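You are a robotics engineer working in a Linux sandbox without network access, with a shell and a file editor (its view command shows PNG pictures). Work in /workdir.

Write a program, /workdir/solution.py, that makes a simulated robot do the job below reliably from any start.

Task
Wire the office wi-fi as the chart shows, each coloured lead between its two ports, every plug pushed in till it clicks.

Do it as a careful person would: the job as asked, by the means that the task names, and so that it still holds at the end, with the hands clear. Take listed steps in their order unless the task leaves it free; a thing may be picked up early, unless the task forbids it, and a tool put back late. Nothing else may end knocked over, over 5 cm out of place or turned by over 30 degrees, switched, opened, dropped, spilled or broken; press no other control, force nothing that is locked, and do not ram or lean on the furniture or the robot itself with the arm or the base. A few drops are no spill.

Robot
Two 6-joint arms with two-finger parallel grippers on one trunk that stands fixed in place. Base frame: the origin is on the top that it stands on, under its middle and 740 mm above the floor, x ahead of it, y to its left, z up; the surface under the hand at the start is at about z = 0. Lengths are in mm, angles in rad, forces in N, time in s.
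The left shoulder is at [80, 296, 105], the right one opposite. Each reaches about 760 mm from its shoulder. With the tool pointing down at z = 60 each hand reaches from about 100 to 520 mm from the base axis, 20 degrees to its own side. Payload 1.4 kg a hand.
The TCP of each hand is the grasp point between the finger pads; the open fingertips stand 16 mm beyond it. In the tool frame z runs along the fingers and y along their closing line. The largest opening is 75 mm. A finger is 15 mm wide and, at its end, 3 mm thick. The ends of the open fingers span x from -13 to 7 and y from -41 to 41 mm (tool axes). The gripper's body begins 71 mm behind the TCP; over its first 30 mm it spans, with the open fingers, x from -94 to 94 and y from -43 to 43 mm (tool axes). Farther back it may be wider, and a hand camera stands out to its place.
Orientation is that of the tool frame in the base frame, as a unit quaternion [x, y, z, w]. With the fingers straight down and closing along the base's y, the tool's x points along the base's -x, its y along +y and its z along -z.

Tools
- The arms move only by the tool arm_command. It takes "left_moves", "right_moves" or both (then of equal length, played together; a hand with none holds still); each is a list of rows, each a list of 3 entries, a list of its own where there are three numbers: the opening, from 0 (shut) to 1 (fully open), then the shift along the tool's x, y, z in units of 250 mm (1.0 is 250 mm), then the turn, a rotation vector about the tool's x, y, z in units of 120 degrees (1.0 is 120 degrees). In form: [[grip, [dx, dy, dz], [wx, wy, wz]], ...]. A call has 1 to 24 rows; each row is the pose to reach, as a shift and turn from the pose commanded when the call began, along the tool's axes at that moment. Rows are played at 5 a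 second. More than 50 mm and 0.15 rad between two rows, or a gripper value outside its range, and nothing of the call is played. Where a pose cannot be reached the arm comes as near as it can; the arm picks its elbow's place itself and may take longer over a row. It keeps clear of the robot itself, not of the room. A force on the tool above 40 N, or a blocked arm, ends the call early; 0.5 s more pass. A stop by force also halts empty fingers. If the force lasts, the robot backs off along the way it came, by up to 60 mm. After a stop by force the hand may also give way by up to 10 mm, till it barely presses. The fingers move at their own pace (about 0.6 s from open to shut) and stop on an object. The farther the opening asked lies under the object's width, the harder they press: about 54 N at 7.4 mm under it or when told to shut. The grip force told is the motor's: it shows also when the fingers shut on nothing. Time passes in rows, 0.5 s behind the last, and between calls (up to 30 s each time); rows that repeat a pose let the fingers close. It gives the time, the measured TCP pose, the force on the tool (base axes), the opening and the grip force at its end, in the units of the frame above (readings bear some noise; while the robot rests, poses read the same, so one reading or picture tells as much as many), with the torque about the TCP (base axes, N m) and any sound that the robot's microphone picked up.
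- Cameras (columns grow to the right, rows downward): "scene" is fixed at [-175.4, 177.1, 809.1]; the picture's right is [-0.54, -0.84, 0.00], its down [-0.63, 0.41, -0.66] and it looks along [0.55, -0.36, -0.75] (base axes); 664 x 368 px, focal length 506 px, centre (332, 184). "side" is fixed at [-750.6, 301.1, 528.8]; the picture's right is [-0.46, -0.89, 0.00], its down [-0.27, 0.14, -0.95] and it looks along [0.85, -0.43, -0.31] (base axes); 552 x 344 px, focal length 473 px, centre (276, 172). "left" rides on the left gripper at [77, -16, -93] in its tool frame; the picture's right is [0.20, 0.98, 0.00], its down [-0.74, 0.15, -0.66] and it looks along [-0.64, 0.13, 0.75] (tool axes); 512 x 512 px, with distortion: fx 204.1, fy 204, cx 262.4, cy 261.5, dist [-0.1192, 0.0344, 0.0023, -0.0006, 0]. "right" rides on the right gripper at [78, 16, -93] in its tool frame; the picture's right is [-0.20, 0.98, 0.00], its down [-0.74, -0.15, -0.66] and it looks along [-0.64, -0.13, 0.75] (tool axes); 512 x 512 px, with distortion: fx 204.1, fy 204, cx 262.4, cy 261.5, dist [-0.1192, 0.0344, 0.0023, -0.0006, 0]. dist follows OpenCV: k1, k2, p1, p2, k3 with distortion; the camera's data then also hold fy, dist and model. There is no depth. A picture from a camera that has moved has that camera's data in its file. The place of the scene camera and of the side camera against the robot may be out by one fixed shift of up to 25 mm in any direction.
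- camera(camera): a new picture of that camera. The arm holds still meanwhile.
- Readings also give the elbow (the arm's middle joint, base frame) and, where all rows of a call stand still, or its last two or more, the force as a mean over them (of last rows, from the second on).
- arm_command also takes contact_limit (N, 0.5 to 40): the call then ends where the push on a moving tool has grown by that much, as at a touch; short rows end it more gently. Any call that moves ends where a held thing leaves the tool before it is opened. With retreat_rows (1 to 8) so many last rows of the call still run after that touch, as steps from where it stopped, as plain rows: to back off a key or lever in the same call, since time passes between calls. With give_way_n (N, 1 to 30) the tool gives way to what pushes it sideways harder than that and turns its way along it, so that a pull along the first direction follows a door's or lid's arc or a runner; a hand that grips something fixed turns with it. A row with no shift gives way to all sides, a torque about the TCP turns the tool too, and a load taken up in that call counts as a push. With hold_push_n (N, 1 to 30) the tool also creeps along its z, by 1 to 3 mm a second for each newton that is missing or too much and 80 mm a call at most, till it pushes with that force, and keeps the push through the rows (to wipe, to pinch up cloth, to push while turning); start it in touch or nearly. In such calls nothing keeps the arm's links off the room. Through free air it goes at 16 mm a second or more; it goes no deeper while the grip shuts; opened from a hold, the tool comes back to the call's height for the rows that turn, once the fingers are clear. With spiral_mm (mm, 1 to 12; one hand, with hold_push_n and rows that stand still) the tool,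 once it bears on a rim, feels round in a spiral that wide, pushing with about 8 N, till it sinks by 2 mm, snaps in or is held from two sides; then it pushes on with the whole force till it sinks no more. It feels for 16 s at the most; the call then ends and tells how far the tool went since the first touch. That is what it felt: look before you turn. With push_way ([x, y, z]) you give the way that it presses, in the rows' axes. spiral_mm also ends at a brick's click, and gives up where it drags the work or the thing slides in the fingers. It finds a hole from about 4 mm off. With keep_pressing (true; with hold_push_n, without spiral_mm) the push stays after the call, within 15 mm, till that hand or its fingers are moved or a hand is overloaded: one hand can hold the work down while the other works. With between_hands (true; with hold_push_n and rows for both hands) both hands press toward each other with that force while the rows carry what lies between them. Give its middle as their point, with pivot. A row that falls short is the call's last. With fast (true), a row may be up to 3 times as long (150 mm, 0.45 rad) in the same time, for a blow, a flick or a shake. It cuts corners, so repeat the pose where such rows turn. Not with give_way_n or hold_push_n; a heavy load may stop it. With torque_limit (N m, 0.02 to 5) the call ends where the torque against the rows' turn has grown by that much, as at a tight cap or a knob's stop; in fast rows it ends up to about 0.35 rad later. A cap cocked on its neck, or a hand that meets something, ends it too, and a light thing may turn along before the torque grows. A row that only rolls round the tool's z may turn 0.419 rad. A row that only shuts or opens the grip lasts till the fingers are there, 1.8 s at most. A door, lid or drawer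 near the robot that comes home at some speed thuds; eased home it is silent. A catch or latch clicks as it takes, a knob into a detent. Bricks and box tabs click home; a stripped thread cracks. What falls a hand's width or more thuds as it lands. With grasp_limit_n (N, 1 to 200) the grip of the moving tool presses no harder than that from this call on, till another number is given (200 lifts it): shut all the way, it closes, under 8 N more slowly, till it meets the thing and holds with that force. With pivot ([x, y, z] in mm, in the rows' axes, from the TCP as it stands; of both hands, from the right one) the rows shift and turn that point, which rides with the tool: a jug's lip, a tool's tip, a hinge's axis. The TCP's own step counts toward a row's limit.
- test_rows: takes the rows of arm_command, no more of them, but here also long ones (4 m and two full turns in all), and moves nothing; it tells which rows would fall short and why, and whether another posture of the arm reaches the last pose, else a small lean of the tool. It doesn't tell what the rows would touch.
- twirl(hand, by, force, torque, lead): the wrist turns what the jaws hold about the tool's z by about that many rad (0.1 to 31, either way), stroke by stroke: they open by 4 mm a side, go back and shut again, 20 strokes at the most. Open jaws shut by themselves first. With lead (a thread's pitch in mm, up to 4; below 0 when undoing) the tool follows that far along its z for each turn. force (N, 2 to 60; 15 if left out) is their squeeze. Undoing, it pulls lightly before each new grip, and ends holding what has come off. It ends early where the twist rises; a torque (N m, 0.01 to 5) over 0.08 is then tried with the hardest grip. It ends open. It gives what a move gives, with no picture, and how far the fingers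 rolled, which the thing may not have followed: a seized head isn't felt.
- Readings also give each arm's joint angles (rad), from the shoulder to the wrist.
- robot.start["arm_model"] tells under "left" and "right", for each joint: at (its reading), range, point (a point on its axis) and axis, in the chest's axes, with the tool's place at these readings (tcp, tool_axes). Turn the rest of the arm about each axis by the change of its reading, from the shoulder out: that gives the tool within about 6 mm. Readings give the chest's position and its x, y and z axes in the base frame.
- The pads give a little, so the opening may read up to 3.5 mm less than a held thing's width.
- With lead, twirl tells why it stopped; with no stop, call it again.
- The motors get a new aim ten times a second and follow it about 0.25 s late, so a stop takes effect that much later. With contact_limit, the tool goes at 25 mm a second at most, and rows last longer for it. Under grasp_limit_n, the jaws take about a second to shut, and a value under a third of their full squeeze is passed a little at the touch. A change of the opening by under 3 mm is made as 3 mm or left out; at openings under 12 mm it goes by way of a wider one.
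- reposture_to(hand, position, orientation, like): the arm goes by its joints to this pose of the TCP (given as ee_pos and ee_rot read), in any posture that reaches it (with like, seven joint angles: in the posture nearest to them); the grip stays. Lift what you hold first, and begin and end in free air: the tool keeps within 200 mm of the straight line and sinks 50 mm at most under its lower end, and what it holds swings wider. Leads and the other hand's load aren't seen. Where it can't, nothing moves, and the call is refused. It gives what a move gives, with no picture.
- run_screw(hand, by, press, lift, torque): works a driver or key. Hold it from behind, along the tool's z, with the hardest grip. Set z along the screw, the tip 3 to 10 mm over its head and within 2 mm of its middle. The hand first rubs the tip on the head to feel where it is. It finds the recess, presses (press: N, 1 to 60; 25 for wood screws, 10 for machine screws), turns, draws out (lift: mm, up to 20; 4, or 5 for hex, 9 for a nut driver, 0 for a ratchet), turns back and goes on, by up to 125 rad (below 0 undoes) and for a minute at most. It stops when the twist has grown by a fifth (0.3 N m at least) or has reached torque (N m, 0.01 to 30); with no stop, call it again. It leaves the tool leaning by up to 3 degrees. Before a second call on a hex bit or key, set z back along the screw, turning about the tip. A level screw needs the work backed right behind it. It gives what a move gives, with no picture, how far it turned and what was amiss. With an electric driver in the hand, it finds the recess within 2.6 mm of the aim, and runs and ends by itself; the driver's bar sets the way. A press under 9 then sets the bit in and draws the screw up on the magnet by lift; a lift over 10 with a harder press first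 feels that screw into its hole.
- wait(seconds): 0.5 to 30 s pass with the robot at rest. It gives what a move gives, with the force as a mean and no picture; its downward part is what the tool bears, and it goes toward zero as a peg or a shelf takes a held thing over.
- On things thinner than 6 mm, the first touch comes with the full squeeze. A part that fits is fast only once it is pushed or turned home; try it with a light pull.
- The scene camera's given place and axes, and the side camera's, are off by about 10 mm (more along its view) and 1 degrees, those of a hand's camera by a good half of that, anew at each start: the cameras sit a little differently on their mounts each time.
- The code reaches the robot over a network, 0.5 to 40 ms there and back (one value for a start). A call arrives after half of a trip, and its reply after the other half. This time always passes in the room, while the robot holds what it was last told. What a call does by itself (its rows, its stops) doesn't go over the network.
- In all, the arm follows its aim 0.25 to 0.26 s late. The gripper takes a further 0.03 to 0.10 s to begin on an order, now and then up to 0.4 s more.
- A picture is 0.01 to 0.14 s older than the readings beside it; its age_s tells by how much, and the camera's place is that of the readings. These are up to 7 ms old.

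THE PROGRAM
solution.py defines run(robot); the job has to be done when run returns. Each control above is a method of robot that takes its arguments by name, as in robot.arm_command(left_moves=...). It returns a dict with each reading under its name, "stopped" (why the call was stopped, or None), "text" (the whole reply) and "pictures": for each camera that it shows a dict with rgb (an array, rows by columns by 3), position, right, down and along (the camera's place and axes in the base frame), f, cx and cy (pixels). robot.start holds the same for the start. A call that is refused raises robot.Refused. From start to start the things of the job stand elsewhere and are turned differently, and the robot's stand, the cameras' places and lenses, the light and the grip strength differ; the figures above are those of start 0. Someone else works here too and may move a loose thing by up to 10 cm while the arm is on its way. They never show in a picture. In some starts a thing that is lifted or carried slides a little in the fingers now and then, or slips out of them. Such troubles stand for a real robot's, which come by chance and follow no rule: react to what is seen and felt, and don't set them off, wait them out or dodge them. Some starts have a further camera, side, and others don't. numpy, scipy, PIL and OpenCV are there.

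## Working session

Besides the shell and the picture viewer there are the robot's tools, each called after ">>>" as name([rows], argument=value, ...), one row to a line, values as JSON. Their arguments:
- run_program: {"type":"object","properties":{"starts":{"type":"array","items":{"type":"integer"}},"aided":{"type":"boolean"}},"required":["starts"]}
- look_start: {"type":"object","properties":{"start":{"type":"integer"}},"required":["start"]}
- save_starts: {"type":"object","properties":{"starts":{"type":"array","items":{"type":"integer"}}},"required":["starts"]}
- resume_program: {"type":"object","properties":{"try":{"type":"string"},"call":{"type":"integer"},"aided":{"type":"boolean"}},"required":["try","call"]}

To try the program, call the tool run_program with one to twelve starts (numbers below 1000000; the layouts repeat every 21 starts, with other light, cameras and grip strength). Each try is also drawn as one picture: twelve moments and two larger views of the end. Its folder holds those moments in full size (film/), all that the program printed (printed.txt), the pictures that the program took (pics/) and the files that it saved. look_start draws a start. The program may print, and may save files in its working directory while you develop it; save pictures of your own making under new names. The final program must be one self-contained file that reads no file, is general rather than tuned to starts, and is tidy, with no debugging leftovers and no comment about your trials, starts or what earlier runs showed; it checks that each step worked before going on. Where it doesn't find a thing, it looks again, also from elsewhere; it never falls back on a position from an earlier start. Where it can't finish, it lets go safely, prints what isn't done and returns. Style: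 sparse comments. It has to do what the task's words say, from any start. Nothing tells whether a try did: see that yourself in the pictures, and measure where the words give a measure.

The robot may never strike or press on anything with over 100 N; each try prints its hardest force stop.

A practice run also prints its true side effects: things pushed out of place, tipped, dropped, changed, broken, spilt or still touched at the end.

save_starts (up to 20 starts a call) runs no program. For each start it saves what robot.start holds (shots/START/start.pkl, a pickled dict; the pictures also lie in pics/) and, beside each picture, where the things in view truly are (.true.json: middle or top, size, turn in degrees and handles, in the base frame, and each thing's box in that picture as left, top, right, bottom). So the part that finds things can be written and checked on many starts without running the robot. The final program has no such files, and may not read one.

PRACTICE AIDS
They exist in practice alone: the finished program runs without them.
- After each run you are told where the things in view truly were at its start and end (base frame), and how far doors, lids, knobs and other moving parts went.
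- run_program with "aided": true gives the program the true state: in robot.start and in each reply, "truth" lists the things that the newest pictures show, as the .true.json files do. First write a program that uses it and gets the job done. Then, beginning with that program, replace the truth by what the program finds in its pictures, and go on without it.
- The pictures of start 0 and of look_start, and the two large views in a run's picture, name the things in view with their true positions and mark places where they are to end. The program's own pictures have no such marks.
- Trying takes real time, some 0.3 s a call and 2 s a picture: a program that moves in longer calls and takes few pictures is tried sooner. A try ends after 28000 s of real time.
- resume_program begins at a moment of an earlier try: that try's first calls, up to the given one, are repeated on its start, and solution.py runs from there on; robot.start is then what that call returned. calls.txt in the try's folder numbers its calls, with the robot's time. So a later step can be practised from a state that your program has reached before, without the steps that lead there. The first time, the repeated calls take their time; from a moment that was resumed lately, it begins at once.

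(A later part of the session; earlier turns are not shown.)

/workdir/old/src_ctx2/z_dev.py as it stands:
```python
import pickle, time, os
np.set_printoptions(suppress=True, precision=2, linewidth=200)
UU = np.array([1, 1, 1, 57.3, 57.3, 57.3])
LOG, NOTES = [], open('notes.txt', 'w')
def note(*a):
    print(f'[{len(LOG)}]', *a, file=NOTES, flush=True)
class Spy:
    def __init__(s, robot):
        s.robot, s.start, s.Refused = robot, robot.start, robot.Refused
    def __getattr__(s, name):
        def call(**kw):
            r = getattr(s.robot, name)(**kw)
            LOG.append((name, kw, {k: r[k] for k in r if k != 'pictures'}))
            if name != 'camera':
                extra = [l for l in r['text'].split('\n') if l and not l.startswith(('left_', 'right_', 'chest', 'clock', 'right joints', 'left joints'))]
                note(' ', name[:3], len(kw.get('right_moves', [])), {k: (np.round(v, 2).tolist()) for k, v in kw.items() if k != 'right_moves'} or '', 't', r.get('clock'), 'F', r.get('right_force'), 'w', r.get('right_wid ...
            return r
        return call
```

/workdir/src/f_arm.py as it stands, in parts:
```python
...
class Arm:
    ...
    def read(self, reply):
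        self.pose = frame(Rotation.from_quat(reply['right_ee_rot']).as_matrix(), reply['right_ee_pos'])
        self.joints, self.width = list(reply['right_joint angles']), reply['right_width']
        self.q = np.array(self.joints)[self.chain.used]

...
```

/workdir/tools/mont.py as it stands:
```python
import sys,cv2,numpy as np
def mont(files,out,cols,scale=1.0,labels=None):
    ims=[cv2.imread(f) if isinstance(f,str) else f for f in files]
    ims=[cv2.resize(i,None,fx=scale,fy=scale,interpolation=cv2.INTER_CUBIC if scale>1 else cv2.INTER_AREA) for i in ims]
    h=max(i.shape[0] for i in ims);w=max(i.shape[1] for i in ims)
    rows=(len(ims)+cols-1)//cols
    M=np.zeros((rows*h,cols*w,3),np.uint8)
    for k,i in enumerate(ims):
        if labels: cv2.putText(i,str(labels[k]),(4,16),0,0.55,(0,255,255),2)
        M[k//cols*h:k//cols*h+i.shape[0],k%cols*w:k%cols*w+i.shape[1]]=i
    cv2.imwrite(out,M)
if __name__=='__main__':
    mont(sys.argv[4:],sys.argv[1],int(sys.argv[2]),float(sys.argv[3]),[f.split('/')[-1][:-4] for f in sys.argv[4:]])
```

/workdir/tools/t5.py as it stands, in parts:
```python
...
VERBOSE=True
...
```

```bash
cd /workdir; cat src/f_*.py src/g_*.py
```

```text
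# ---------------------------------------------------------------- the arm

FULL_OPENING, VIEWING_OPENING = 75.0, 60.0


def pose_of(v):
    """The tool's pose for (x, y, z, yaw, lean, tilt); tilt rolls it about the level line that it leans along."""
    return heading(v[:3], v[3], 0, v[5]) @ heading((0, 0, 0), 0, 180.0 - v[4])


def numbers_of(T):
    closing = T[:3, 1]
    lean = np.degrees(np.arctan2(-T[2, 0], -T[2, 2]))
    return np.r_[T[:3, 3], np.degrees(np.arctan2(-closing[0], closing[1])), lean, np.degrees(np.arcsin(closing[2]))]


class Setback(Exception):
    """A step that didn't work out."""


class Arm:
    """Plays paths on the right arm, and keeps track of its command and of the play in its joints."""

    def __init__(self, robot):
        self.robot, self.chain, self.lens = robot, Chain(robot.start), Lens(robot.start['pictures']['right'])
        self.slack, self.opening, self.heard = np.zeros(6), FULL_OPENING, ''
        self.read(robot.start)
        self.aim = self.pose

    def read(self, reply):
        self.pose = frame(Rotation.from_quat(reply['right_ee_rot']).as_matrix(), reply['right_ee_pos'])
        self.joints, self.width = list(reply['right_joint angles']), reply['right_width']
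        self.q = np.array(self.joints)[self.chain.used]

    def play(self, path, opening=None):
        """Moves through poses as the arm reads them; true if it got to the end."""
        self.opening, self.heard = self.opening if opening is None else opening, ''
        for begin in range(0, len(path), 24):
            part = path[begin:begin + 24]
            steps = [log6(inv(self.aim) @ T) for T in part]
            rows = [[self.opening / FULL_OPENING, (d[:3] / 250).tolist(), (d[3:] / np.radians(120)).tolist()] for d in steps]
            try:
                reply = self.robot.arm_command(right_moves=rows)
            except self.robot.Refused as refusal:
                raise Setback(f'a move was refused: {refusal}')
            before = self.q
            self.read(reply)
            self.heard += ' '.join(line for line in reply['text'].splitlines() if 'heard' in line)
            arrived = not reply['stopped'] and 'out of reach' not in reply['text']
            earlier = self.chain.ik(part[-3], self.q) if arrived and len(part) > 3 else None
            for q in [self.q] if earlier is None else [earlier, self.q]:
                self.slack = np.clip(self.slack + (q - before) / (2 * PLAY + 0.001), -1, 1)
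                before = q
            self.aim = part[-1]
            if not arrived:
                self.regain()
                return False
        return True

    def regain(self):
        """After a stop the command isn't known exactly; this sets it to where the arm stands."""
        self.aim = self.pose
        try:
            self.read(self.robot.reposture_to(hand='right', position=self.aim[:3, 3].tolist(), like=self.joints,
                                              orientation=Rotation.from_matrix(self.aim[:3, :3]).as_quat().tolist()))
        except self.robot.Refused as refusal:
            note('REFUSED', refusal)  #D
            pass

    def rows(self, poses, step=40.0):
        """A path through these poses in steps that the arm takes."""
        path = [self.aim]
        for T in poses:
            start, d = path[-1], log6(inv(path[-1]) @ T)
            n = int(np.ceil(max(norm(d[:3]) / step, norm(d[3:]) / 0.14, 1e-3)))
            path += [start @ se3(d * k / n) for k in range(1, n + 1)]
        return path[1:]

    def joint_line(self, a, b, step):
        marks = [self.chain.fk(a + (b - a) * u) for u in np.linspace(0, 1, 6)]
        steps = [log6(inv(A) @ B) for A, B in zip(marks, marks[1:])]
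        n = int(np.ceil(5 * max(max(norm(d[:3]) / step, norm(d[3:]) / 0.135) for d in steps) - 0.01))
        return [a + (b - a) * k / n for k in range(1, n + 1)]

    def aimed_joints(self):
        q = self.chain.ik(self.aim, self.q)
        return self.q if q is None else q

    def picture(self):
        return View(self.lens, self.robot.camera(camera='right')['pictures']['right'], self.q, self.slack, self.width)


# Where the arm looks for the row of boxes: x, y, z, yaw and lean in the base frame.
SURVEY = [(445, -346, 150, 45, 35), (325, -311, 160, 20, 15), (304, -191, 130, 70, 35), (212, -184, 160, 45, 10), (184, -71, 140, 40, 35)]


def survey(arm):
    """Looks along the desk until the row of boxes is found; the calibration, or None."""
    def go(v):
        T = tool_pose(v[:3], *v[3:])
        q = arm.chain.ik(T, arm.chain.seed(T))
        if q is not None:
            arm.play(arm.rows(map(arm.chain.fk, arm.joint_line(arm.aimed_joints(), q, 40)), 48))

    go((330, -300, 170, 10, 20))
    for change in ((0, 0, 0, 0, 0), (-25, -25, 0, 10, 5), (10, 10, 25, -12, 0)):
        views, mounts = [], []
        for v in SURVEY:
            go(np.add(v, change))
            views.append(arm.picture())
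            mounts.append(inv(arm.pose) @ views[-1].read)
        nominal = mounts[0] @ se3(np.mean([log6(inv(mounts[0]) @ M) for M in mounts], 0))
        calibration = Calibration(arm.chain, arm.lens, nominal)
        if calibration.acquire(views):
            return calibration
        go((270, -240, 190, 40, 15))
    return None


# ---------------------------------------------------------------- moving over the desk

# Balls (x, y, z, radius) round the gripper's body, the wrist and the camera, in the tool frame.
HAND_BALLS = np.array([(x, y, -86, 17) for x in (-78, -42, -6) for y in (-28, 0, 28)]
                      + [(-44, 0, -125, 40), (-44, 0, -170, 40), (25, 10, -112, 18), (55, 14, -112, 18), (77, 16, -93, 19)], float)
FINGER_POINTS = np.vstack([np.linspace(a, b, n) for a, b, n in (
    (FINGER[3], FINGER[2], 3), (FINGER[2], FINGER[1], 9), (FINGER[5], FINGER[6], 7), (FINGER[0], (-70, 24.6, -62), 4),
    (FINGER[6], (-70, 24.6, -62), 7))])
# Upright cylinders (x, y, radius, top) in the base frame: the mast's foot and the arm's own.
POSTS = np.array([(0, 0, 50, 42), (0, 0, 40, 70), (0, 0, 27, 100), (-10, 0, 24, 140), (-30, 0, 28, 200), (60, -300, 60, 160)], float)
ANTENNAS, CHART_STAND = (140, 40, 0, 260, 100, 165), (-330, 110, 0, 330, 400, 340)
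JOINT_GIVE = 1 / np.array([80, 80, 80, 10, 10, 10])
CENTRED = np.zeros(6)


class Hand:
    """Moves the hand in the desk frame, clear of what stands there."""

    def __init__(self, arm, calibration):
        self.arm, self.chain, self.calibration = arm, arm.chain, calibration
        self.blocks = [(x - half, 0, 0, x + half, depth, BOX_HEIGHT) for x, half, depth in BOXES] + [ANTENNAS, CHART_STAND]
        self.load, self.residue = np.zeros((0, 3)), np.zeros(3)

    @property
    def pose(self):
        return shift(*self.residue) @ self.calibration.correction(self.arm.q, self.arm.slack) @ self.arm.pose

    @property
    def base(self):
        return se3(self.calibration.theta) @ self.calibration.base

    def azimuth(self, p):
        d = np.asarray(p)[..., :2] - apply(self.base, self.chain.points[0])[:2]
        return np.degrees(np.arctan2(d[..., 1], d[..., 0]))

    def place(self, q):
        return shift(*self.residue) @ self.calibration.correction(q, CENTRED) @ self.chain.fk(q)

    def solve(self, T, margin=0.05):
        """The joint angles that bring the tool to T, or None."""
        q = self.chain.seed(inv(self.base) @ T)
        for allowance in (0.15, 0.0):
            q = self.chain.ik(self.chain.fk(q) @ inv(self.place(q)) @ T, q)
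            if q is None or self.chain.margin(q) < margin - allowance:
                return None
        return q

    def needed(self, T):
        q = self.solve(T, -0.02)
        if q is None:
            raise Setback('a pose is out of reach')
        return q

    def post_clearance(self, T):
        P = apply(inv(self.base) @ T, HAND_BALLS[:, :3])[:, None]
        out = np.stack([norm(P[..., :2] - POSTS[:, :2], axis=2) - POSTS[:, 2], P[..., 2] - POSTS[:, 3]])
        return (norm(np.maximum(out, 0), axis=0) + np.minimum(out.max(0), 0) - HAND_BALLS[:, 3:]).min()

    def clearance(self, T, opening):
        fingers = np.vstack([FINGER_POINTS * [1, side, 1] + [0, side * opening / 2, 0] for side in (-1, 1)] + [self.load])
        P = apply(T, np.vstack([HAND_BALLS[:, :3], fingers]))
        radius, blocks = np.r_[HAND_BALLS[:, 3], np.zeros(len(fingers))], np.array(self.blocks, float)
        out = np.maximum(blocks[:, :3] - P[:, None], P[:, None] - blocks[:, 3:])
        gaps = (norm(np.maximum(out, 0), axis=2) + np.minimum(out.max(2), 0)).min(1) - radius
        return min(gaps.min(), (P[:, 2] - radius)[radius > 0].min(), self.post_clearance(T))

    def fits(self, T, opening, room, margin=0.05):
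        return self.clearance(T, opening) >= room and self.solve(T, margin) is not None

    def raised(self, q, height):
        T = self.place(q)
        if T[2, 3] > height - 2:
            return q
        up = self.solve(shift(0, 0, height - T[2, 3]) @ T, min(0.02, self.chain.margin(q) - 0.01))
        if up is not None:
            return up
        M, points, axes = self.chain.links(q)
        return q + np.eye(6)[1] * (height - T[2, 3]) / np.cross(axes[1], M[:3, 3] - points[1])[2]

    def routes(self, start, goal, floor, step):
        middle = (self.place(start)[:3, 3] + self.place(goal)[:3, 3]) / 2
        for height in floor + np.array([0, 25, 55, 95]):
            a, b = self.raised(start, height), self.raised(goal, height)
            via = self.solve(tool_pose((np.clip(middle[0], -170, 170), -100, height + 5), 80, 25))
            for knots in [[a, b]] + [[a, via, b]] * (via is not None):
                across = [q for u, v in zip(knots, knots[1:]) for q in self.arm.joint_line(u, v, step)]
                if all(self.place(q)[2, 3] > floor - 12 for q in across):
                    yield self.arm.joint_line(start, a, 20) + across + self.arm.joint_line(b, goal, 20)

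    def travel(self, T, opening=None, floor=70):
        """Goes to T, at least `floor` high on the way."""
        start, goal = self.arm.aimed_joints(), self.needed(T)
        widths = {self.arm.width, self.arm.opening if opening is None else opening}

        def room(q):
            return min(self.clearance(self.place(q), width) for width in widths)

        if room(goal) < 0:
            raise Setback('no room for the hand')
        wanted, step, tried = min(12, room(start), room(goal)) - 2, 25 if len(self.load) else 40, []
        for path in self.routes(start, goal, floor, step):
            tried.append((min(map(room, path), default=wanted) - wanted, path))
            if tried[-1][0] >= 0:
                break
        spare, path = max(tried, key=first, default=(-99, None))
        note('  travel', numbers_of(T), 'routes', len(tried), 'wanted', round(wanted, 1), 'spare', round(spare, 1))  #D
        if spare < -6:
            raise Setback('no free way')
        self.residue = np.zeros(3)
        if not self.arm.play(self.arm.rows(map(self.chain.fk, path or [goal]), 48), opening):
            raise Setback('the arm was stopped on its way')
        if norm(self.arm.pose[:3, 3] - self.arm.aim[:3, 3]) > 7:
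            note('  OFF', log6(inv(self.arm.aim) @ self.arm.pose))  #D

    def move(self, *poses, step=12.0, opening=None):
        """Goes through the poses in straight lines."""
        if not self.arm.play(self.arm.rows([self.chain.fk(self.needed(T)) for T in poses], step), opening):
            raise Setback('the arm was stopped')

    def reach(self, T, *before):
        """Goes to T and makes up for what the joints' friction holds back; how far off it stays."""
        self.move(*before, T, step=8)
        extra = np.zeros(3)
        for _ in range(2):
            miss = self.pose[:3, 3] - T[:3, 3]
            if not 1.3 < norm(miss) < 7:
                break
            extra = np.clip(extra - miss, -4, 4)
            self.move(shift(*extra) @ T)
        return norm(self.pose[:3, 3] - T[:3, 3])

    def grip(self, opening):
        self.arm.play([self.arm.aim] * 2, opening)

    def pushing(self, T, point, force):
        """The command that keeps the tool at T while it pushes with this force at that point."""
        q = self.needed(T)
        M, points, axes = self.chain.links(q)
        back = M @ inv(T)
        torque = np.cross(axes, apply(back, point) - points) @ (back[:3, :3] @ force) / 1000
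        return self.chain.fk(q + torque * (JOINT_GIVE + self.calibration.theta[SAG]))

    def look(self, bodies):
        view = self.arm.picture()
        self.calibration.add(view, bodies)
        self.residue = self.residue + 0.8 * (view.tool[:3, 3] - self.pose[:3, 3])
        return view


# ---------------------------------------------------------------- choosing grips and places

TIP_HEIGHT = 1.7
HOVER = shift(0, 0, 32)
PORT_LEANS = (33, 38, 29)
# A laid plug lines up with so much of its cord, but for a share of the twist that it was given.
LEG, KEPT_TWIST = 160.0, 0.35


def seat(port, tilt=0.0):
    """The pose of a plug that is home in this port."""
    return heading((PORTS[port][0], -HALF_BODY, PORT_Z), 90, 0, tilt)


def grip_pose(station, turn, lean, aside=0.0, tilt=0.0, opening=0.0):
    """The tool in a lying plug's frame, with its fingertips just over the desk at that place along the plug."""
    G = pose_of((0, 0, 0, turn, lean, tilt))
    tips = apply(G, np.vstack([finger(side, opening)[4:6] for side in (-1, 1)]))
    return shift(station - tips[:, 0].mean(), aside - tips[:, 1].mean(), TIP_HEIGHT - LYING_Z - tips[:, 2].min()) @ G


def plan_seat(hand, port, G):
    """The room left to the hand, and the plug's seat; a round plug is rolled to keep the hand off the mast."""
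    options = []
    for tilt in (0, 15, 25, 35, 45) if PORTS[port][4] else (0,):
        S = seat(port, tilt)
        poses = [S @ shift(-back, 0, up) @ G for back, up in ((0, 0), (32, 0), (8, 30))]
        if all(hand.solve(T, 0.03) is not None for T in poses):
            options.append((min(10, *map(hand.post_clearance, poses)), S))
    return max(options, key=first, default=(-np.inf, None))


def port_leans(hand, port):
    """The leans of a grip with which the hand gets to this port."""
    rooms = [plan_seat(hand, port, grip_pose(0, 0, lean))[0] for lean in PORT_LEANS]
    return [lean for lean, room in zip(PORT_LEANS, rooms) if room >= max(rooms) - 3]


class Grip:
    """A way to take a lying plug; with a direct one it can be plugged in without being put down."""

    def __init__(self, direct, station, turn, lean, tilt, opening, aside):
        self.direct, self.station, self.turn, self.lean, self.tilt, self.opening, self.aside = direct, station, turn, lean, tilt, opening, aside

    @property
    def pose(self):
        return grip_pose(self.station, self.turn, self.lean, self.aside, self.tilt, self.opening)

    def footprint(self):
        """Points of the desk, in the plug's frame, that the fingers come down on or sweep over."""
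        x, y = np.meshgrid(np.arange(-12, 9, 2.0), np.arange(3, self.opening / 2 + 5.1, 1.5))
        points = np.c_[x.ravel(), y.ravel(), np.full(x.size, 3 - LYING_Z)]
        return apply(heading((self.station, self.aside, 0), self.turn), np.vstack([points, points * [1, -1, 1]]))


def grip_options(leans):
    """Grips by their cost: the square one on the body first, then those that only serve to lay the plug elsewhere."""
    jaws = [(28, 0, 0.0), (22, 0, 0.04), (22, 2, 0.08), (22, -2, 0.08), (18.5, 0, 0.12)]
    options = [(cost + abs(turn) / 100 + 0.02 * k + abs(tilt) / 40, Grip(True, 0, turn, lean, tilt, opening + abs(turn) / 2.2, aside))
               for k, lean in enumerate(leans) for turn in range(-24, 25, 8) for tilt in (0, -10, 10) for opening, aside, cost in jaws]
    for station, effort in ((0, 0.4), (19, 0.55), (-21, 0.6), (-36, 0.7)):
        for turn, lean in ((180, -15), (180, 0), (180, 20), (0, 0), (0, -15), (0, 20), (0, 35)):
            options += [(effort + cost + abs(lean + 15) / 1000 + abs(tilt) / 60, Grip(False, station, turn, lean, tilt, opening, aside))
                        for tilt in (0, -10, 10, -20, 20) for opening, aside, cost in jaws if opening * abs(tilt) < 400]
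    return options


def grip_fits(hand, P, grip):
    T = P @ grip.pose
    return hand.fits(T, grip.opening, 4) and hand.fits(HOVER @ T, grip.opening, 4, 0.03)


def outline_bodies(colour, P):
    shape = SHAPES[colour]
    return [apply(P, part) for part in (shape.body, shape.boot, shape.nose)]


def choose_grip(hand, views, colour, P, leans, luck):
    """The cheapest grip that is in reach, with its cost; what lies where the fingers go adds to that."""
    x, y = np.meshgrid(np.arange(-56, 37.0), np.arange(-32, 33.0))
    own = outline_bodies(colour, P) + [apply(P, np.vstack([ring(BOOT_END, 2), ring(-48, 2)]))]
    around = np.nan_to_num(clutter(views, apply(lying(P), np.dstack([x, y, 3 - LYING_Z + 0 * x])), own)).astype(np.float32)
    options, crowding = [], {}
    for cost, grip in grip_options(leans):
        key = grip.station, grip.turn % 180, grip.opening, grip.aside
        if key not in crowding:
            crowding[key] = sample(around, grip.footprint()[:, :2] + [56, 32]).mean()
        options.append((cost + 4 * crowding[key] + luck(grip), grip))
    reachable = {}
    for cost, grip in sorted(options, key=first):
        key = grip.station, grip.turn, grip.lean, grip.tilt
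        if key not in reachable:
            reachable[key] = hand.solve(lying(P) @ grip.pose) is not None
        if reachable[key] and grip_fits(hand, lying(P), grip):
            return cost, grip
    return np.inf, None


def choose_spot(hand, views, P, G, lean, leash):
    """A free place to lay a held plug so that a direct grip reaches it once its cord has sprung back."""
    res, corner = 2.5, P[:2, 3] - 220
    x, y = np.meshgrid(*(corner[:, None] + np.arange(0, 440, res)))
    points = np.dstack([x, y, 3 + 0 * x])
    taken = np.nan_to_num(clutter(views, points), nan=0.1)
    local = apply(inv(lying(P)), points)
    taken[(local[..., 0] > -90) & (local[..., 0] < 30) & (np.abs(local[..., 1]) < 13)] = 0
    taken[(y > -28) | (y < -300) | (np.abs(x - 30) > 330)] = 1
    taken = cv2.GaussianBlur(taken.astype(np.float32), (0, 0), 9 / res)

    def covered(middles, yaws):
        ahead = np.c_[np.cos(np.radians(yaws)), np.sin(np.radians(yaws))]
        return sum(w * sample(taken, (middles + ahead * d - corner) / res) for d, w in ((26, 0.7), (12, 1), (0, 1.5), (-15, 1))), ahead

    dx, dy, twist = (a.ravel() for a in np.meshgrid(np.arange(-135, 136, 15), np.arange(-135, 136, 15), np.arange(-75, 76, 15)))
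    spots = P[:2, 3] + np.c_[dx, dy]
    leg = spots - apply(lying(P), (-LEG, 0, 0))[:2]
    along, stretch, azimuth = np.degrees(np.arctan2(leg[:, 1], leg[:, 0])), norm(leg, axis=1) - LEG, hand.azimuth(spots)
    laid, rests = along + twist, along + KEPT_TWIST * twist
    crowding, ahead = covered(spots, laid)
    ends = spots + 0.4 * np.c_[ahead[:, 1], -ahead[:, 0]] * (laid - rests)[:, None]
    swing = wrap(rests - azimuth)
    costs = (crowding + 2 * covered(ends, rests)[0] + np.hypot(dx, dy) / 400 + np.maximum(-stretch, 0) / 80
             + np.abs(twist) / 400 + np.maximum(np.abs(swing) - 85, 0) / 30)
    costs[(np.abs(wrap(laid - azimuth + numbers_of(G)[3])) > 135) | ~leash(spots)] = np.inf
    direct = grip_pose(0, 0, lean)
    for k in np.argsort(costs)[:400]:
        Q = heading((*spots[k], LYING_Z), laid[k])
        later = heading((*ends[k], LYING_Z), azimuth[k] + np.clip(swing[k], -90, 90)) @ direct
        if (np.isfinite(costs[k]) and hand.fits(Q @ G, 26, 8) and hand.fits(HOVER @ Q @ G, 26, 8, 0.03)
                and hand.fits(later, 28, 8) and hand.fits(HOVER @ later, 28, 8)):
            note('  spot', spots[k], 'yaw', round(laid[k]), 'swing', round(swing[k]), 'rests', round(rests[k]), 'cost', round(costs[k], 2))  #D
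            return Q
    return None


def viewpoints(hand, spot):
    """Poses from which the camera looks down on a spot of the desk, best first."""
    azimuth, options = hand.azimuth(spot), []
    for yaw in azimuth + np.arange(-75, 76, 15):
        for lean in (10, 20, 32):
            for z in (75, 95, 120):
                for before in (50, 85, 125):
                    T = tool_pose((0, 0, z), yaw, lean)
                    foot = apply(T, hand.calibration.mount[:3, 3])[:2] + before * heading((0, 0, 0), yaw)[:2, 0]
                    cost = abs(wrap(yaw - 90)) / 120 + abs(wrap(yaw - azimuth)) / 200 + lean / 60 + z / 90 + before / 70
                    options.append((cost, shift(*(spot - foot), 0) @ T))
    return (T for _, T in sorted(options, key=first) if hand.fits(T, VIEWING_OPENING, 12))
```

```bash
cd /workdir; cat src/h_*.py src/z_dev.py; cat tools/build.sh tools/lib.py tools/ev.sh tools/nt.sh tools/ed.py
```

```text
# ---------------------------------------------------------------- plugging in

# Where the tip feels for the socket in turn: sideways and upward from where it is thought to be.
SEARCH = [(0, 0), (0, 0), (0, 1.5), (0, -1.5), (1.2, 0), (-1.2, 0), (0, 3), (0, -3)]


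# The pushes that follow one another till the plug clicks: force, and its swing sideways and nose down in degrees.
PUSHES = [(24, (0, 0)), (26, (0, 3.5)), (26, (0, -3.5)), (27, (3, 0)), (27, (-3, 0)), (28, (0, 7)), (28, (0, -7))]


def circles(n, r0, r1):
    a = np.arange(n) * np.pi / 3
    return np.linspace(r0, r1, n)[:, None] * np.c_[np.cos(a), np.sin(a)]


class Insertion:
    """Brings a held plug home in a port. Depths count from the box's face to the plug's tip."""

    def __init__(self, hand, colour, S, G):
        self.hand, self.arm, self.S, self.G, self.tip = hand, hand.arm, S, G, SHAPES[colour].tip
        self.mouth, self.home, self.clicked = apply(S, (HALF_BODY, 0, 0)), self.tip - HALF_BODY, False

    def tool(self, depth, offset=(0, 0), swing=(0, 0)):
        tip = heading(self.mouth + [offset[0], depth, offset[1]], swing[0], 0, -swing[1])
        return tip @ frame(self.S[:3, :3]) @ shift(-self.tip, 0, 0) @ self.G

    def command(self, depth, force, offset=(0, 0), swing=(0, 0)):
        point = self.mouth + [0, depth, 0]
        return self.hand.pushing(self.tool(depth, offset, swing), point, np.array([0, force, 0.0]))

    def where(self):
        return apply(self.hand.pose @ inv(self.G), (self.tip, 0, 0)) - self.mouth

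    def play(self, commands, step=45.0):
        arrived = self.arm.play(self.arm.rows(commands, step))
        note('      tip', self.where(), 'ang', Rotation.from_matrix((inv(self.S) @ self.hand.pose @ inv(self.G))[:3, :3]).as_euler('ZYX', degrees=True))  #D
        self.clicked |= 'snap' in self.arm.heard or 'click' in self.arm.heard
        if self.arm.width < 8:
            raise Setback('the plug slipped out')
        return arrived

    def stand_off(self):
        """Stops just before the socket; shrinking circles centre the joints in their friction."""
        for _ in range(3):
            self.play([self.command(-5, 0, c) for c in circles(13, 3, 0)], 10)
            miss, self.arm.aim = norm(self.arm.pose[:3, 3] - self.arm.aim[:3, 3]), self.arm.pose
            if miss < 2.5:
                break

    def feel(self, offset):
        """Circles on the face with a light push, then pushes on; true if the tip went in."""
        path = [self.command(0, 1.5, offset + c) for c in circles(15, 2.8, 0.5)]
        path += [self.command(depth, force, offset) for depth, force in ((2, 2.5), (4, 4), (6, 7), (7, 10), (7, 10), (7, 5), (7, 0.5), (7, 0.3))]
        self.play(path, 45)
        return self.entered()

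    def entered(self):
        return self.where()[1] > 3.8

    def press(self, force, swing):
        """One firm push; true if it clicked."""
        forces = np.r_[np.linspace(2, force, 6), force, np.linspace(force, 0.5, 6)[1:], 0.3]
        self.play([self.command(self.home - 2, f, swing=swing) for f in forces], 48)
        return self.clicked

    def back_out(self):
        """Draws the plug out; false if it holds."""
        for force in (2, 6, 11):
            depth = self.where()[1]
            pull = [self.command(depth - 2, -force, swing=c) for c in circles(7, 2, 0)] if depth > 2 else []
            self.play(pull + [self.command(min(depth, 2) - 10, 0)] * 2, 30)
            if self.where()[1] < 0:
                return True
        return False


# ---------------------------------------------------------------- the job

SWEEP = [np.array([x, y]) for x in (-260, -120, 20, 160, 300) for y in (-90, -210)]


class Job:
    def __init__(self, arm, calibration):
        self.arm, self.hand = arm, Hand(arm, calibration)
        self.fixed_blocks = list(self.hand.blocks)
        self.seated, self.fresh = {}, list(calibration.views)
        self.spots = {colour: [] for colour in CHART}
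        self.troubles = dict.fromkeys(CHART, 0)
        self.held = self.follow = None
        self.random = np.random.default_rng(0)
        for colour in CHART:
            for _, P in sorted((found for view in self.fresh for found in find_plugs(view, colour)), key=first):
                if all(norm(P[:2, 3] - spot) > 15 for spot in self.spots[colour]):
                    self.spots[colour].append(P[:2, 3])
        note('spots', self.spots)  #D
        self.things_moved()

    def things_moved(self):
        for view in self.fresh:
            view.forget()
        self.fresh = []

    def set_seated(self, port, entry):
        self.seated.pop(port, None)
        if entry is not None:
            self.seated[port] = entry
        xs = [PORTS[name][0] for name in self.seated]
        self.hand.blocks = self.fixed_blocks + [(x - 9, -45, 0, x + 9, 0, PORT_Z + 8) for x in xs]

    def hold(self, colour, G):
        self.held = None if G is None else (colour, G)
        self.hand.load = np.zeros((0, 3)) if G is None else apply(inv(G), cuboid(BOOT_END, SHAPES[colour].tip, 6, 5))

    def look(self):
        plugs = list(self.seated.values())
        if self.held:
            plugs.append((self.held[0], self.hand.pose @ inv(self.held[1])))
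        view = self.hand.look([body for colour, P in plugs for body in outline_bodies(colour, P)])
        keep(view, self)  #D
        self.fresh.append(view)
        if len(self.fresh) > 4:
            self.fresh.pop(0).forget()
        return view

    def look_at(self, spot):
        for T in islice(viewpoints(self.hand, spot), 0, 12, 4):
            try:
                self.hand.travel(T, VIEWING_OPENING)
                return self.look()
            except Setback as setback:
                note('  viewpoint:', setback)  #D
                continue
        return None

    def locate(self, colour):
        """The lead's loose plugs, seen from close above."""
        middle = np.array([np.mean([PORTS[port][0] for port in CHART[colour]]), -100])
        known = self.spots[colour]
        if len(known) > 1 and norm(known[0] - known[1]) < 70:
            known = [(known[0] + known[1]) / 2] + known[2:]
        queue = known + sorted(SWEEP, key=lambda spot: norm(spot - middle))
        for _ in range(len(queue) + 4):
            if not queue:
                break
            spot = queue.pop(0)
            view = self.look_at(spot)
            found = find_plugs(view, colour) if view else []
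            note('  found', colour, 'near', spot, [np.r_[doubt, P[:3, 3], yaw_of(P)] for doubt, P in found])  #D
            close = [P for _, P in found if norm(P[:2, 3] - spot) < 65]
            if close:
                self.spots[colour] = [P[:2, 3] for _, P in found] + [s for s in self.spots[colour] if norm(s - spot) > 90][:2]
                return close
            queue[:0] = [P[:2, 3] for _, P in found[:1]]
        raise Setback('no loose plug found')

    def open_ports(self, colour):
        return [port for port in CHART[colour] if port not in self.seated]

    def choose(self, colour):
        """Which plug to take, how, and for which port; side by side, they keep their sides."""
        plugs, ports = self.locate(colour), self.open_ports(colour)
        pairs = [(0.0, P, ports[0]) for P in plugs]
        if len(plugs) == len(ports) == 2:
            leftward = plugs[0][:2, 1] + plugs[1][:2, 1]
            plugs.sort(key=lambda P: (P[:2, 3] @ leftward) * np.sign(PORTS[ports[0]][0]), reverse=True)
            pairs = [(0.0, plugs[1], ports[0]), (0.15, plugs[0], ports[1])]
        doubts = min(self.troubles[colour], 4)

        def luck(grip):
            return doubts * (0.1 * self.random.random() + 0.04 * grip.direct)

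        options = []
        for extra, P, port in pairs:
            cost, grip = choose_grip(self.hand, self.fresh, colour, P, port_leans(self.hand, port), luck)
            note('  option', P[:3, 3], round(yaw_of(P)), port, round(float(cost), 2), grip and vars(grip) | {'pose': 0})  #D
            options.append((cost + extra, P, grip, port))
        cost, P, grip, port = min(options, key=first)
        if grip is None:
            raise Setback('the plug lies out of reach')
        return P, grip, port

    def take(self, colour, P, grip):
        """Picks the plug up; true if it sits in the fingers as a port needs it."""
        hand, shape = self.hand, SHAPES[colour]
        hand.travel(HOVER @ lying(P) @ grip.pose, grip.opening, 55)
        self.look()
        seen, doubt = refit(self.fresh[-2:], colour, P)
        yaw, pitch, _ = Rotation.from_matrix(seen[:3, :3]).as_euler('ZYX', degrees=True)
        note('  refit', seen[:3, 3], Rotation.from_matrix(seen[:3, :3]).as_euler('ZYX', degrees=True), 'doubt', round(float(doubt), 2))  #D
        if doubt > 0.3 or norm(seen[:2, 3] - P[:2, 3]) > 9:
            self.things_moved()
            raise Setback('the plug is not where it was seen')
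        flat = abs(pitch) < 2.6 and seen[2, 3] < LYING_Z + 1.3
        P = lying(seen) if flat else heading(seen[:3, 3], yaw, pitch)
        T = P @ grip.pose
        T[2, 3] += max(TIP_HEIGHT - 0.5 - apply(T, FINGER[4:6])[:, 2].min(), 0)
        if not hand.fits(T, grip.opening, 1, 0.0):
            raise Setback('no room for the hand at the plug')
        if hand.reach(T, shift(0, 0, 18) @ T) > 7:
            raise Setback('the fingers met something on their way down')
        hand.grip(0)
        G = numbers_of(inv(P) @ hand.pose)
        note('  gripped', G, 'asked', numbers_of(grip.pose), 'width', self.arm.width)  #D
        if self.arm.width < 1.5:
            raise Setback('the fingers shut on nothing')
        G[[1, 3, 5]] = 0, 180 * round(grip.turn / 180), 0
        self.hold(colour, pose_of(G))
        self.look()  #D
        return P, grip.direct and abs(self.arm.width + 1.2 - 2 * shape.half_width) < 0.9

    def lay_elsewhere(self, P, port):
        hand, (colour, G) = self.hand, self.held
        anchors = [PORTS[name][0] for name in CHART[colour] if name in self.seated]
        span = abs(PORTS[CHART[colour][0]][0] - PORTS[CHART[colour][1]][0]) + 70

        def leash(spots):
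            if not anchors:
                return np.ones(len(spots), bool)
            anchor = np.array([anchors[0], -50])
            return norm(spots - anchor, axis=1) < max(span, norm(P[:2, 3] - anchor))

        Q = choose_spot(hand, self.fresh, P, G, port_leans(self.hand, port)[0], leash)
        if Q is None:
            raise Setback('no free place for the plug')
        self.spots[colour].insert(0, Q[:2, 3])
        hand.travel(shift(0, 0, 15) @ Q @ G, floor=45)
        hand.reach(shift(0, 0, 0.5) @ Q @ G)
        self.let_go(HOVER @ Q @ G)

    def let_go(self, away):
        self.hand.grip(25)
        self.hold(None, None)
        self.things_moved()
        self.hand.move(away)

    def plug_in(self, port):
        hand, (colour, G) = self.hand, self.held
        S = plan_seat(hand, port, G)[1]
        if S is None:
            raise Setback('the port is out of reach')
        insertion = Insertion(hand, colour, S, G)
        hand.travel(insertion.tool(-22))
        for k, offset in enumerate(SEARCH):
            insertion.stand_off()
            if k % 2 == 0:
                self.look()
            if not insertion.feel(np.array(offset)):
                continue
            note('  captured', colour, port, 'try', k)  #D
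            for force, swing in PUSHES:
                if insertion.clicked or insertion.press(force, swing):
                    note('  SEATED', colour, port, force, swing)  #D
                    self.look()  #D
                    self.let_go(S @ shift(-8, 0, 30) @ G)
                    self.set_seated(port, (colour, S))
                    return
                if not insertion.entered():
                    break
            else:
                self.look()  #D
                insertion.back_out()
                raise Setback('the plug did not click')
        insertion.back_out()
        raise Setback('the socket was not found')

    def recover(self):
        """Puts down what the fingers hold, and lifts the hand."""
        hand = self.hand
        if self.held and self.arm.width > 1.5:
            colour, G = self.held
            P = lying(hand.pose @ inv(G))
            if hand.pose[2, 3] > 30:
                P[1, 3] = min(P[1, 3], -85)
                try:
                    self.lay_elsewhere(P, self.open_ports(colour)[0])
                    return
                except Setback:
                    hand.travel(shift(0, 0, 1) @ P @ G, floor=45)
            self.spots[colour].insert(0, P[:2, 3])
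        self.let_go(hand.place(hand.raised(self.arm.aimed_joints(), 60)))

    def step(self, colour):
        """Plugs in one plug of the lead, or lays one ready for that."""
        try:
            P, grip, port = self.choose(colour)
            P, square = self.take(colour, P, grip)
            self.spots[colour] = [spot for spot in self.spots[colour] if norm(spot - P[:2, 3]) > 12]
            if square:
                self.plug_in(port)
            else:
                self.lay_elsewhere(P, port)
        except Setback as setback:
            note('SETBACK', colour, setback)  #D
            self.troubles[colour] += 1
            try:
                self.recover()
            except Setback as again:
                note('SETBACK in recovery', again)  #D
                self.hand.grip(25)
                self.hold(None, None)

    def work(self):
        for _ in range(ROUNDS):
            for colour, left in ORDER:
                for _ in range(4):
                    if len(self.open_ports(colour)) > left:
                        note('STEP', colour)  #D
                        self.step(colour)

    def park(self):
        self.hand.travel(tool_pose((20, -140, 150), 70, 15), FULL_OPENING)


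ROUNDS = 1
# The lead, and how many of its plugs are left loose: a cord to the router comes late, as it hangs over the others' plugs.
ORDER = [('yellow', 1), ('red', 1), ('yellow', 0), ('red', 0), ('green', 1), ('blue', 0), ('green', 0)]


def run(robot):
    robot = Spy(robot)  #D
    arm = Arm(robot)
    calibration = survey(arm)
    if calibration is None:
        print('Not done: the router was not found; no lead is plugged in.')
        return
    [keep(view, None) for view in calibration.views]  #D
    job = Job(arm, calibration)
    try:  #D
        job.work()
        job.park()
    finally:  #D
        save(job)  #D
    missing = [port for port in PORTS if port not in job.seated]
    print('Not done: ' + ', '.join(missing) if missing else 'All four leads are plugged in.')
import pickle, time, os
np.set_printoptions(suppress=True, precision=2, linewidth=250)
LOG, KEPT, NOTES = [], [], open('notes.txt', 'w')
def note(*a):
    print(f'[{len(LOG)}]', *a, file=NOTES, flush=True)
def keep(view, job):
    d = {k: v for k, v in vars(view).items() if k not in ('lens', 'grey', 'maps', 'hand', 'hidden', 'rgb')}
    d['png'] = cv2.imencode('.png', view.rgb.astype(np.uint8))[1]; d['call'] = len(LOG)
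    if job:
        d['hidden'] = np.packbits(view.hidden); d['held'] = job.held; d['mount'] = job.hand.calibration.mount; d['seated'] = dict(job.seated)
        d['base'] = job.hand.base; d['truth'] = LOG[-1][2].get('truth')
        note('    view', len(KEPT), 'marks', len(view.points), 'tool', numbers_of(view.tool), 'res', job.hand.residue)
    KEPT.append(d)
def save(job):
    cal = job.hand.calibration
    pickle.dump((LOG, cal.__dict__ | {'views': None, 'chain': cal.chain.__dict__, 'lens': None, 'decals': None}, KEPT, None), open('log.pkl', 'wb'))
    note('cpu', time.process_time())
class Spy:
    def __init__(s, robot):
        s.robot, s.start, s.Refused = robot, robot.start, robot.Refused
    def __getattr__(s, name):
        def call(**kw):
            r = getattr(s.robot, name)(**kw)
            LOG.append((name, kw, {k: r[k] for k in r if k != 'pictures'}))
            if name != 'camera':
                extra = [l[:150] for l in r['text'].split('\n') if l and not l.startswith(('left_', 'right_', 'chest', 'clock', 'right joints', 'left joints', 'stops so far'))]
                note('       ', name[:3], len(kw.get('right_moves', [])), 't', r.get('clock'), 'w', r.get('right_width'), *extra)
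            return r
        return call
#!/bin/bash
# usage: build.sh [extra files...]  -> solution.py from src/[a-v]_*.py + extras
cd /workdir/src; cat [a-v]_*.py "$@" > ../solution.py; python -m py_compile ../solution.py && echo built $(wc -l < ../solution.py)
import sys,pickle,time,os
sys.path.insert(0,'/workdir/tools')
from mont import mont
for n in sorted(os.listdir('/workdir/src')):
    if n[1]=='_' and n[0]<'w' and n.endswith('.py'): exec(compile(open('/workdir/src/'+n).read(),n,'exec'))
np.set_printoptions(suppress=True,precision=2,linewidth=200)
U=np.array([1,1,1,57.3,57.3,57.3])
def rpose(r): return frame(Rotation.from_quat(r['right_ee_rot']).as_matrix(),r['right_ee_pos'])
def note(*a):
    if VERBOSE: print(*a)
VERBOSE=False
def overlay(v,colour,pose,half=40,k=4,img=None,C=None,more=()):
    lens=v.lens; C=v.C if C is None else C
    S=SHAPES[colour]; c=lens.project(pose[:3,3],C); o=np.round(c).astype(int)-half
    im=(np.clip(v.rgb/200,0,1)**.7*255).astype(np.uint8) if img is None else np.dstack([np.uint8(img*255)]*3)
    im=np.pad(im,((200,200),(200,200),(0,0)))[max(o[1]+200,0):,max(o[0]+200,0):][:2*half,:2*half]
    im=cv2.resize(im,None,fx=k,fy=k,interpolation=cv2.INTER_CUBIC)[...,::-1].copy()
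    for pose,col in [(pose,(255,0,255))][:more is not None]+[(m,(255,255,0)) for m in more or ()]:
        for P in (S.body,S.boot,S.nose): cv2.polylines(im,[np.int32(((lens.outline(apply(pose,P),C)-o+.5)*k-.5)*16)],True,col,1,cv2.LINE_AA,4)
    return im
def bright(v): return (np.clip(v.rgb/200,0,1)**.7*255).astype(np.uint8)[...,::-1].copy()
class Views:
    def __init__(s,vs,lens,cal): s.vs,s.lens,s.cal=vs,lens,cal
    def __len__(s): return len(s.vs)
    def __getitem__(s,i):
        d=s.vs[i]; v=View.__new__(View); v.__dict__=dict(d); v.lens=s.lens; v.maps={}
        v.rgb=(cv2.imdecode(d['png'],1) if 'png' in d else d['rgb']).astype(np.float32); v.grey=v.rgb.mean(2)
        v.mount=d.get('mount',s.cal.mount); v.hand=hand_mask(s.lens,v.mount,v.width)
        v.hidden=np.unpackbits(d['hidden']).reshape(512,512) if 'hidden' in d else v.hand
        return v
def loadrun(run):
    import json,glob
    run=glob.glob(f'/workdir/runs/{run}')[0]
    LOG,cd,vs,extra=pickle.load(open(f'{run}/log.pkl','rb'))
    j=json.load(open(sorted(glob.glob(f'{run}/pics/*_right.json'))[0])); j['rgb']=np.zeros((512,512,3)); lens=Lens(j)
    cal=Calibration.__new__(Calibration); cal.__dict__=cd; ch=Chain.__new__(Chain); ch.__dict__=cd['chain']; cal.chain=ch; cal.lens=lens; cal.decals=make_decals()
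    return LOG,cal,Views(vs,lens,cal)
def fakehand(cal):
    arm=Arm.__new__(Arm); arm.chain=cal.chain; arm.q=cal.chain.zero; arm.slack=np.zeros(6); arm.pose=arm.aim=cal.chain.fk(arm.q); arm.width=arm.opening=60
    return Hand(arm,cal)
def euler(T): return Rotation.from_matrix(T[:3,:3]).as_euler('ZYX',degrees=True)
def true_plug(v,colour,P):
    """nearest true plug: desk centre, yaw, tilt, raw"""
    best=None
    for t in v.truth or []:
        if t['name']==colour+' plug':
            c=apply(v.base,t['centre']); d=norm(c[:2]-P[:2,3])
            if best is None or d<best[0]: best=(d,c,t)
    return best
#!/bin/bash
# key events of a run
grep -E "STEP|SETBACK|captured|SEATED|  spot |  gripped|stopped|cpu|out of reach" /workdir/runs/$1/notes.txt | sed -E 's/ +/ /g' | cut -c1-${2:-150}
#!/bin/bash
awk -F'[][]' -v a=$2 -v b=$3 '$2>=a && $2<=b' /workdir/runs/$1/notes.txt | grep -vE "^\[[0-9]+\] +arm [0-9]+ t [0-9.]+ w [0-9.]+ *$" | sed -E "s/ +/ /g; s/array//g; s/'(station|turn|lean|opening|aside|direct|pose|tilt)': //g" | cut -c1-${4:-170}
def edit(path, *pairs):
    p='/workdir/src/'+path; s=open(p).read()
    for a,b in zip(pairs[::2],pairs[1::2]):
        if isinstance(a,tuple):
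            i=s.index(a[0]); j=s.index(a[1],i) if a[1] else len(s); s=s[:i]+b+s[j:]
        else:
            assert s.count(a)>=1,(path,a); s=s.replace(a,b)
    open(p,'w').write(s)
```

```bash
cd /workdir/tools; cat t5.py; sed -i 's/its swing sideways and nose down in degrees/its swing sideways and nose up in degrees/' ../src/h_job.py; sed -i 's/^def note(\*a):\n    if VERBOSE/&/' lib.py; python - <<'E'
import re
s=open('/workdir/tools/lib.py').read()
s=s.replace("    if VERBOSE: print(*a)","    if os.environ.get('V'): print(*a)")
open('/workdir/tools/lib.py','w').write(s)
E
V=1 python t5.py 2>&1 | cut -c1-200 | head -50
```

```text
from lib import *
VERBOSE=True
LOG,cal,V=loadrun('010_start1'); hand=fakehand(cal)
for i,c in ((25,'blue'),(42,'green')):
  vs=[V[i]]
  for d,P in find_plugs(vs[0],c):
    t=time.time(); cost,g=choose_grip(hand,vs,c,P,[33,38,29],lambda g:0); print(P[:3,3],euler(P),cost,vars(g),round(time.time()-t,2))
    if not g.direct: t=time.time(); choose_spot(hand,vs,P,g.pose,33,lambda s:np.ones(len(s),bool)); print(round(time.time()-t,2))
print(refit([V[25],V[26]],'blue',find_plugs(V[25],'blue')[1][1]))
ins=Insertion(hand,'blue',seat('router WAN'),grip_pose(0,0,33)); print(numbers_of(ins.tool(0,(0,0),(0,4))),numbers_of(ins.tool(0,(0,0),(3,0))))
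[ 90.02 -62.23   5.5 ] [-169.59    7.04   -4.89] 0.41500708 {'direct': False, 'station': 0, 'turn': 180, 'lean': 0, 'tilt': 0, 'opening': 28, 'aside': 0} 0.1
  spot [ 90.02 -62.23] yaw -245 swing 109 rests -196 cost 1.21
0.02
[ 81.9  -24.72   5.31] [-169.66    2.73   -9.54] 0.62166667 {'direct': False, 'station': 0, 'turn': 180, 'lean': 0, 'tilt': 10, 'opening': 22, 'aside': 0} 0.23
  spot [ 36.9  -54.72] yaw -209 swing 116 rests -180 cost 1.69
0.02
[ 111.29 -145.38    6.69] [154.39   4.36 -10.27] 0.1645802 {'direct': True, 'station': 0, 'turn': -16, 'lean': 33, 'tilt': 0, 'opening': 35.27272727272727, 'aside': 0} 0.04
[ 102.97 -180.32    7.29] [162.97   4.91  -7.19] 0.4 {'direct': False, 'station': 0, 'turn': 180, 'lean': -15, 'tilt': 0, 'opening': 28, 'aside': 0} 0.09
  spot [ 57.97 -90.32] yaw 130 swing 83 rests 140 cost 0.29
0.02
(array([[ -0.98,   0.19,  -0.03,  81.93],
       [ -0.19,  -0.98,  -0.07, -24.96],
       [ -0.05,  -0.07,   1.  ,   6.13],
       [  0.  ,   0.  ,   0.  ,   1.  ]]), np.float64(0.05187768138556373))
[-27.   -34.67  52.89  90.    29.    -0.  ] [-25.14 -35.58  50.43  93.    33.     0.  ]
```

```bash
cd /workdir; tools/build.sh z_dev.py
```

```text
built 1605
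```

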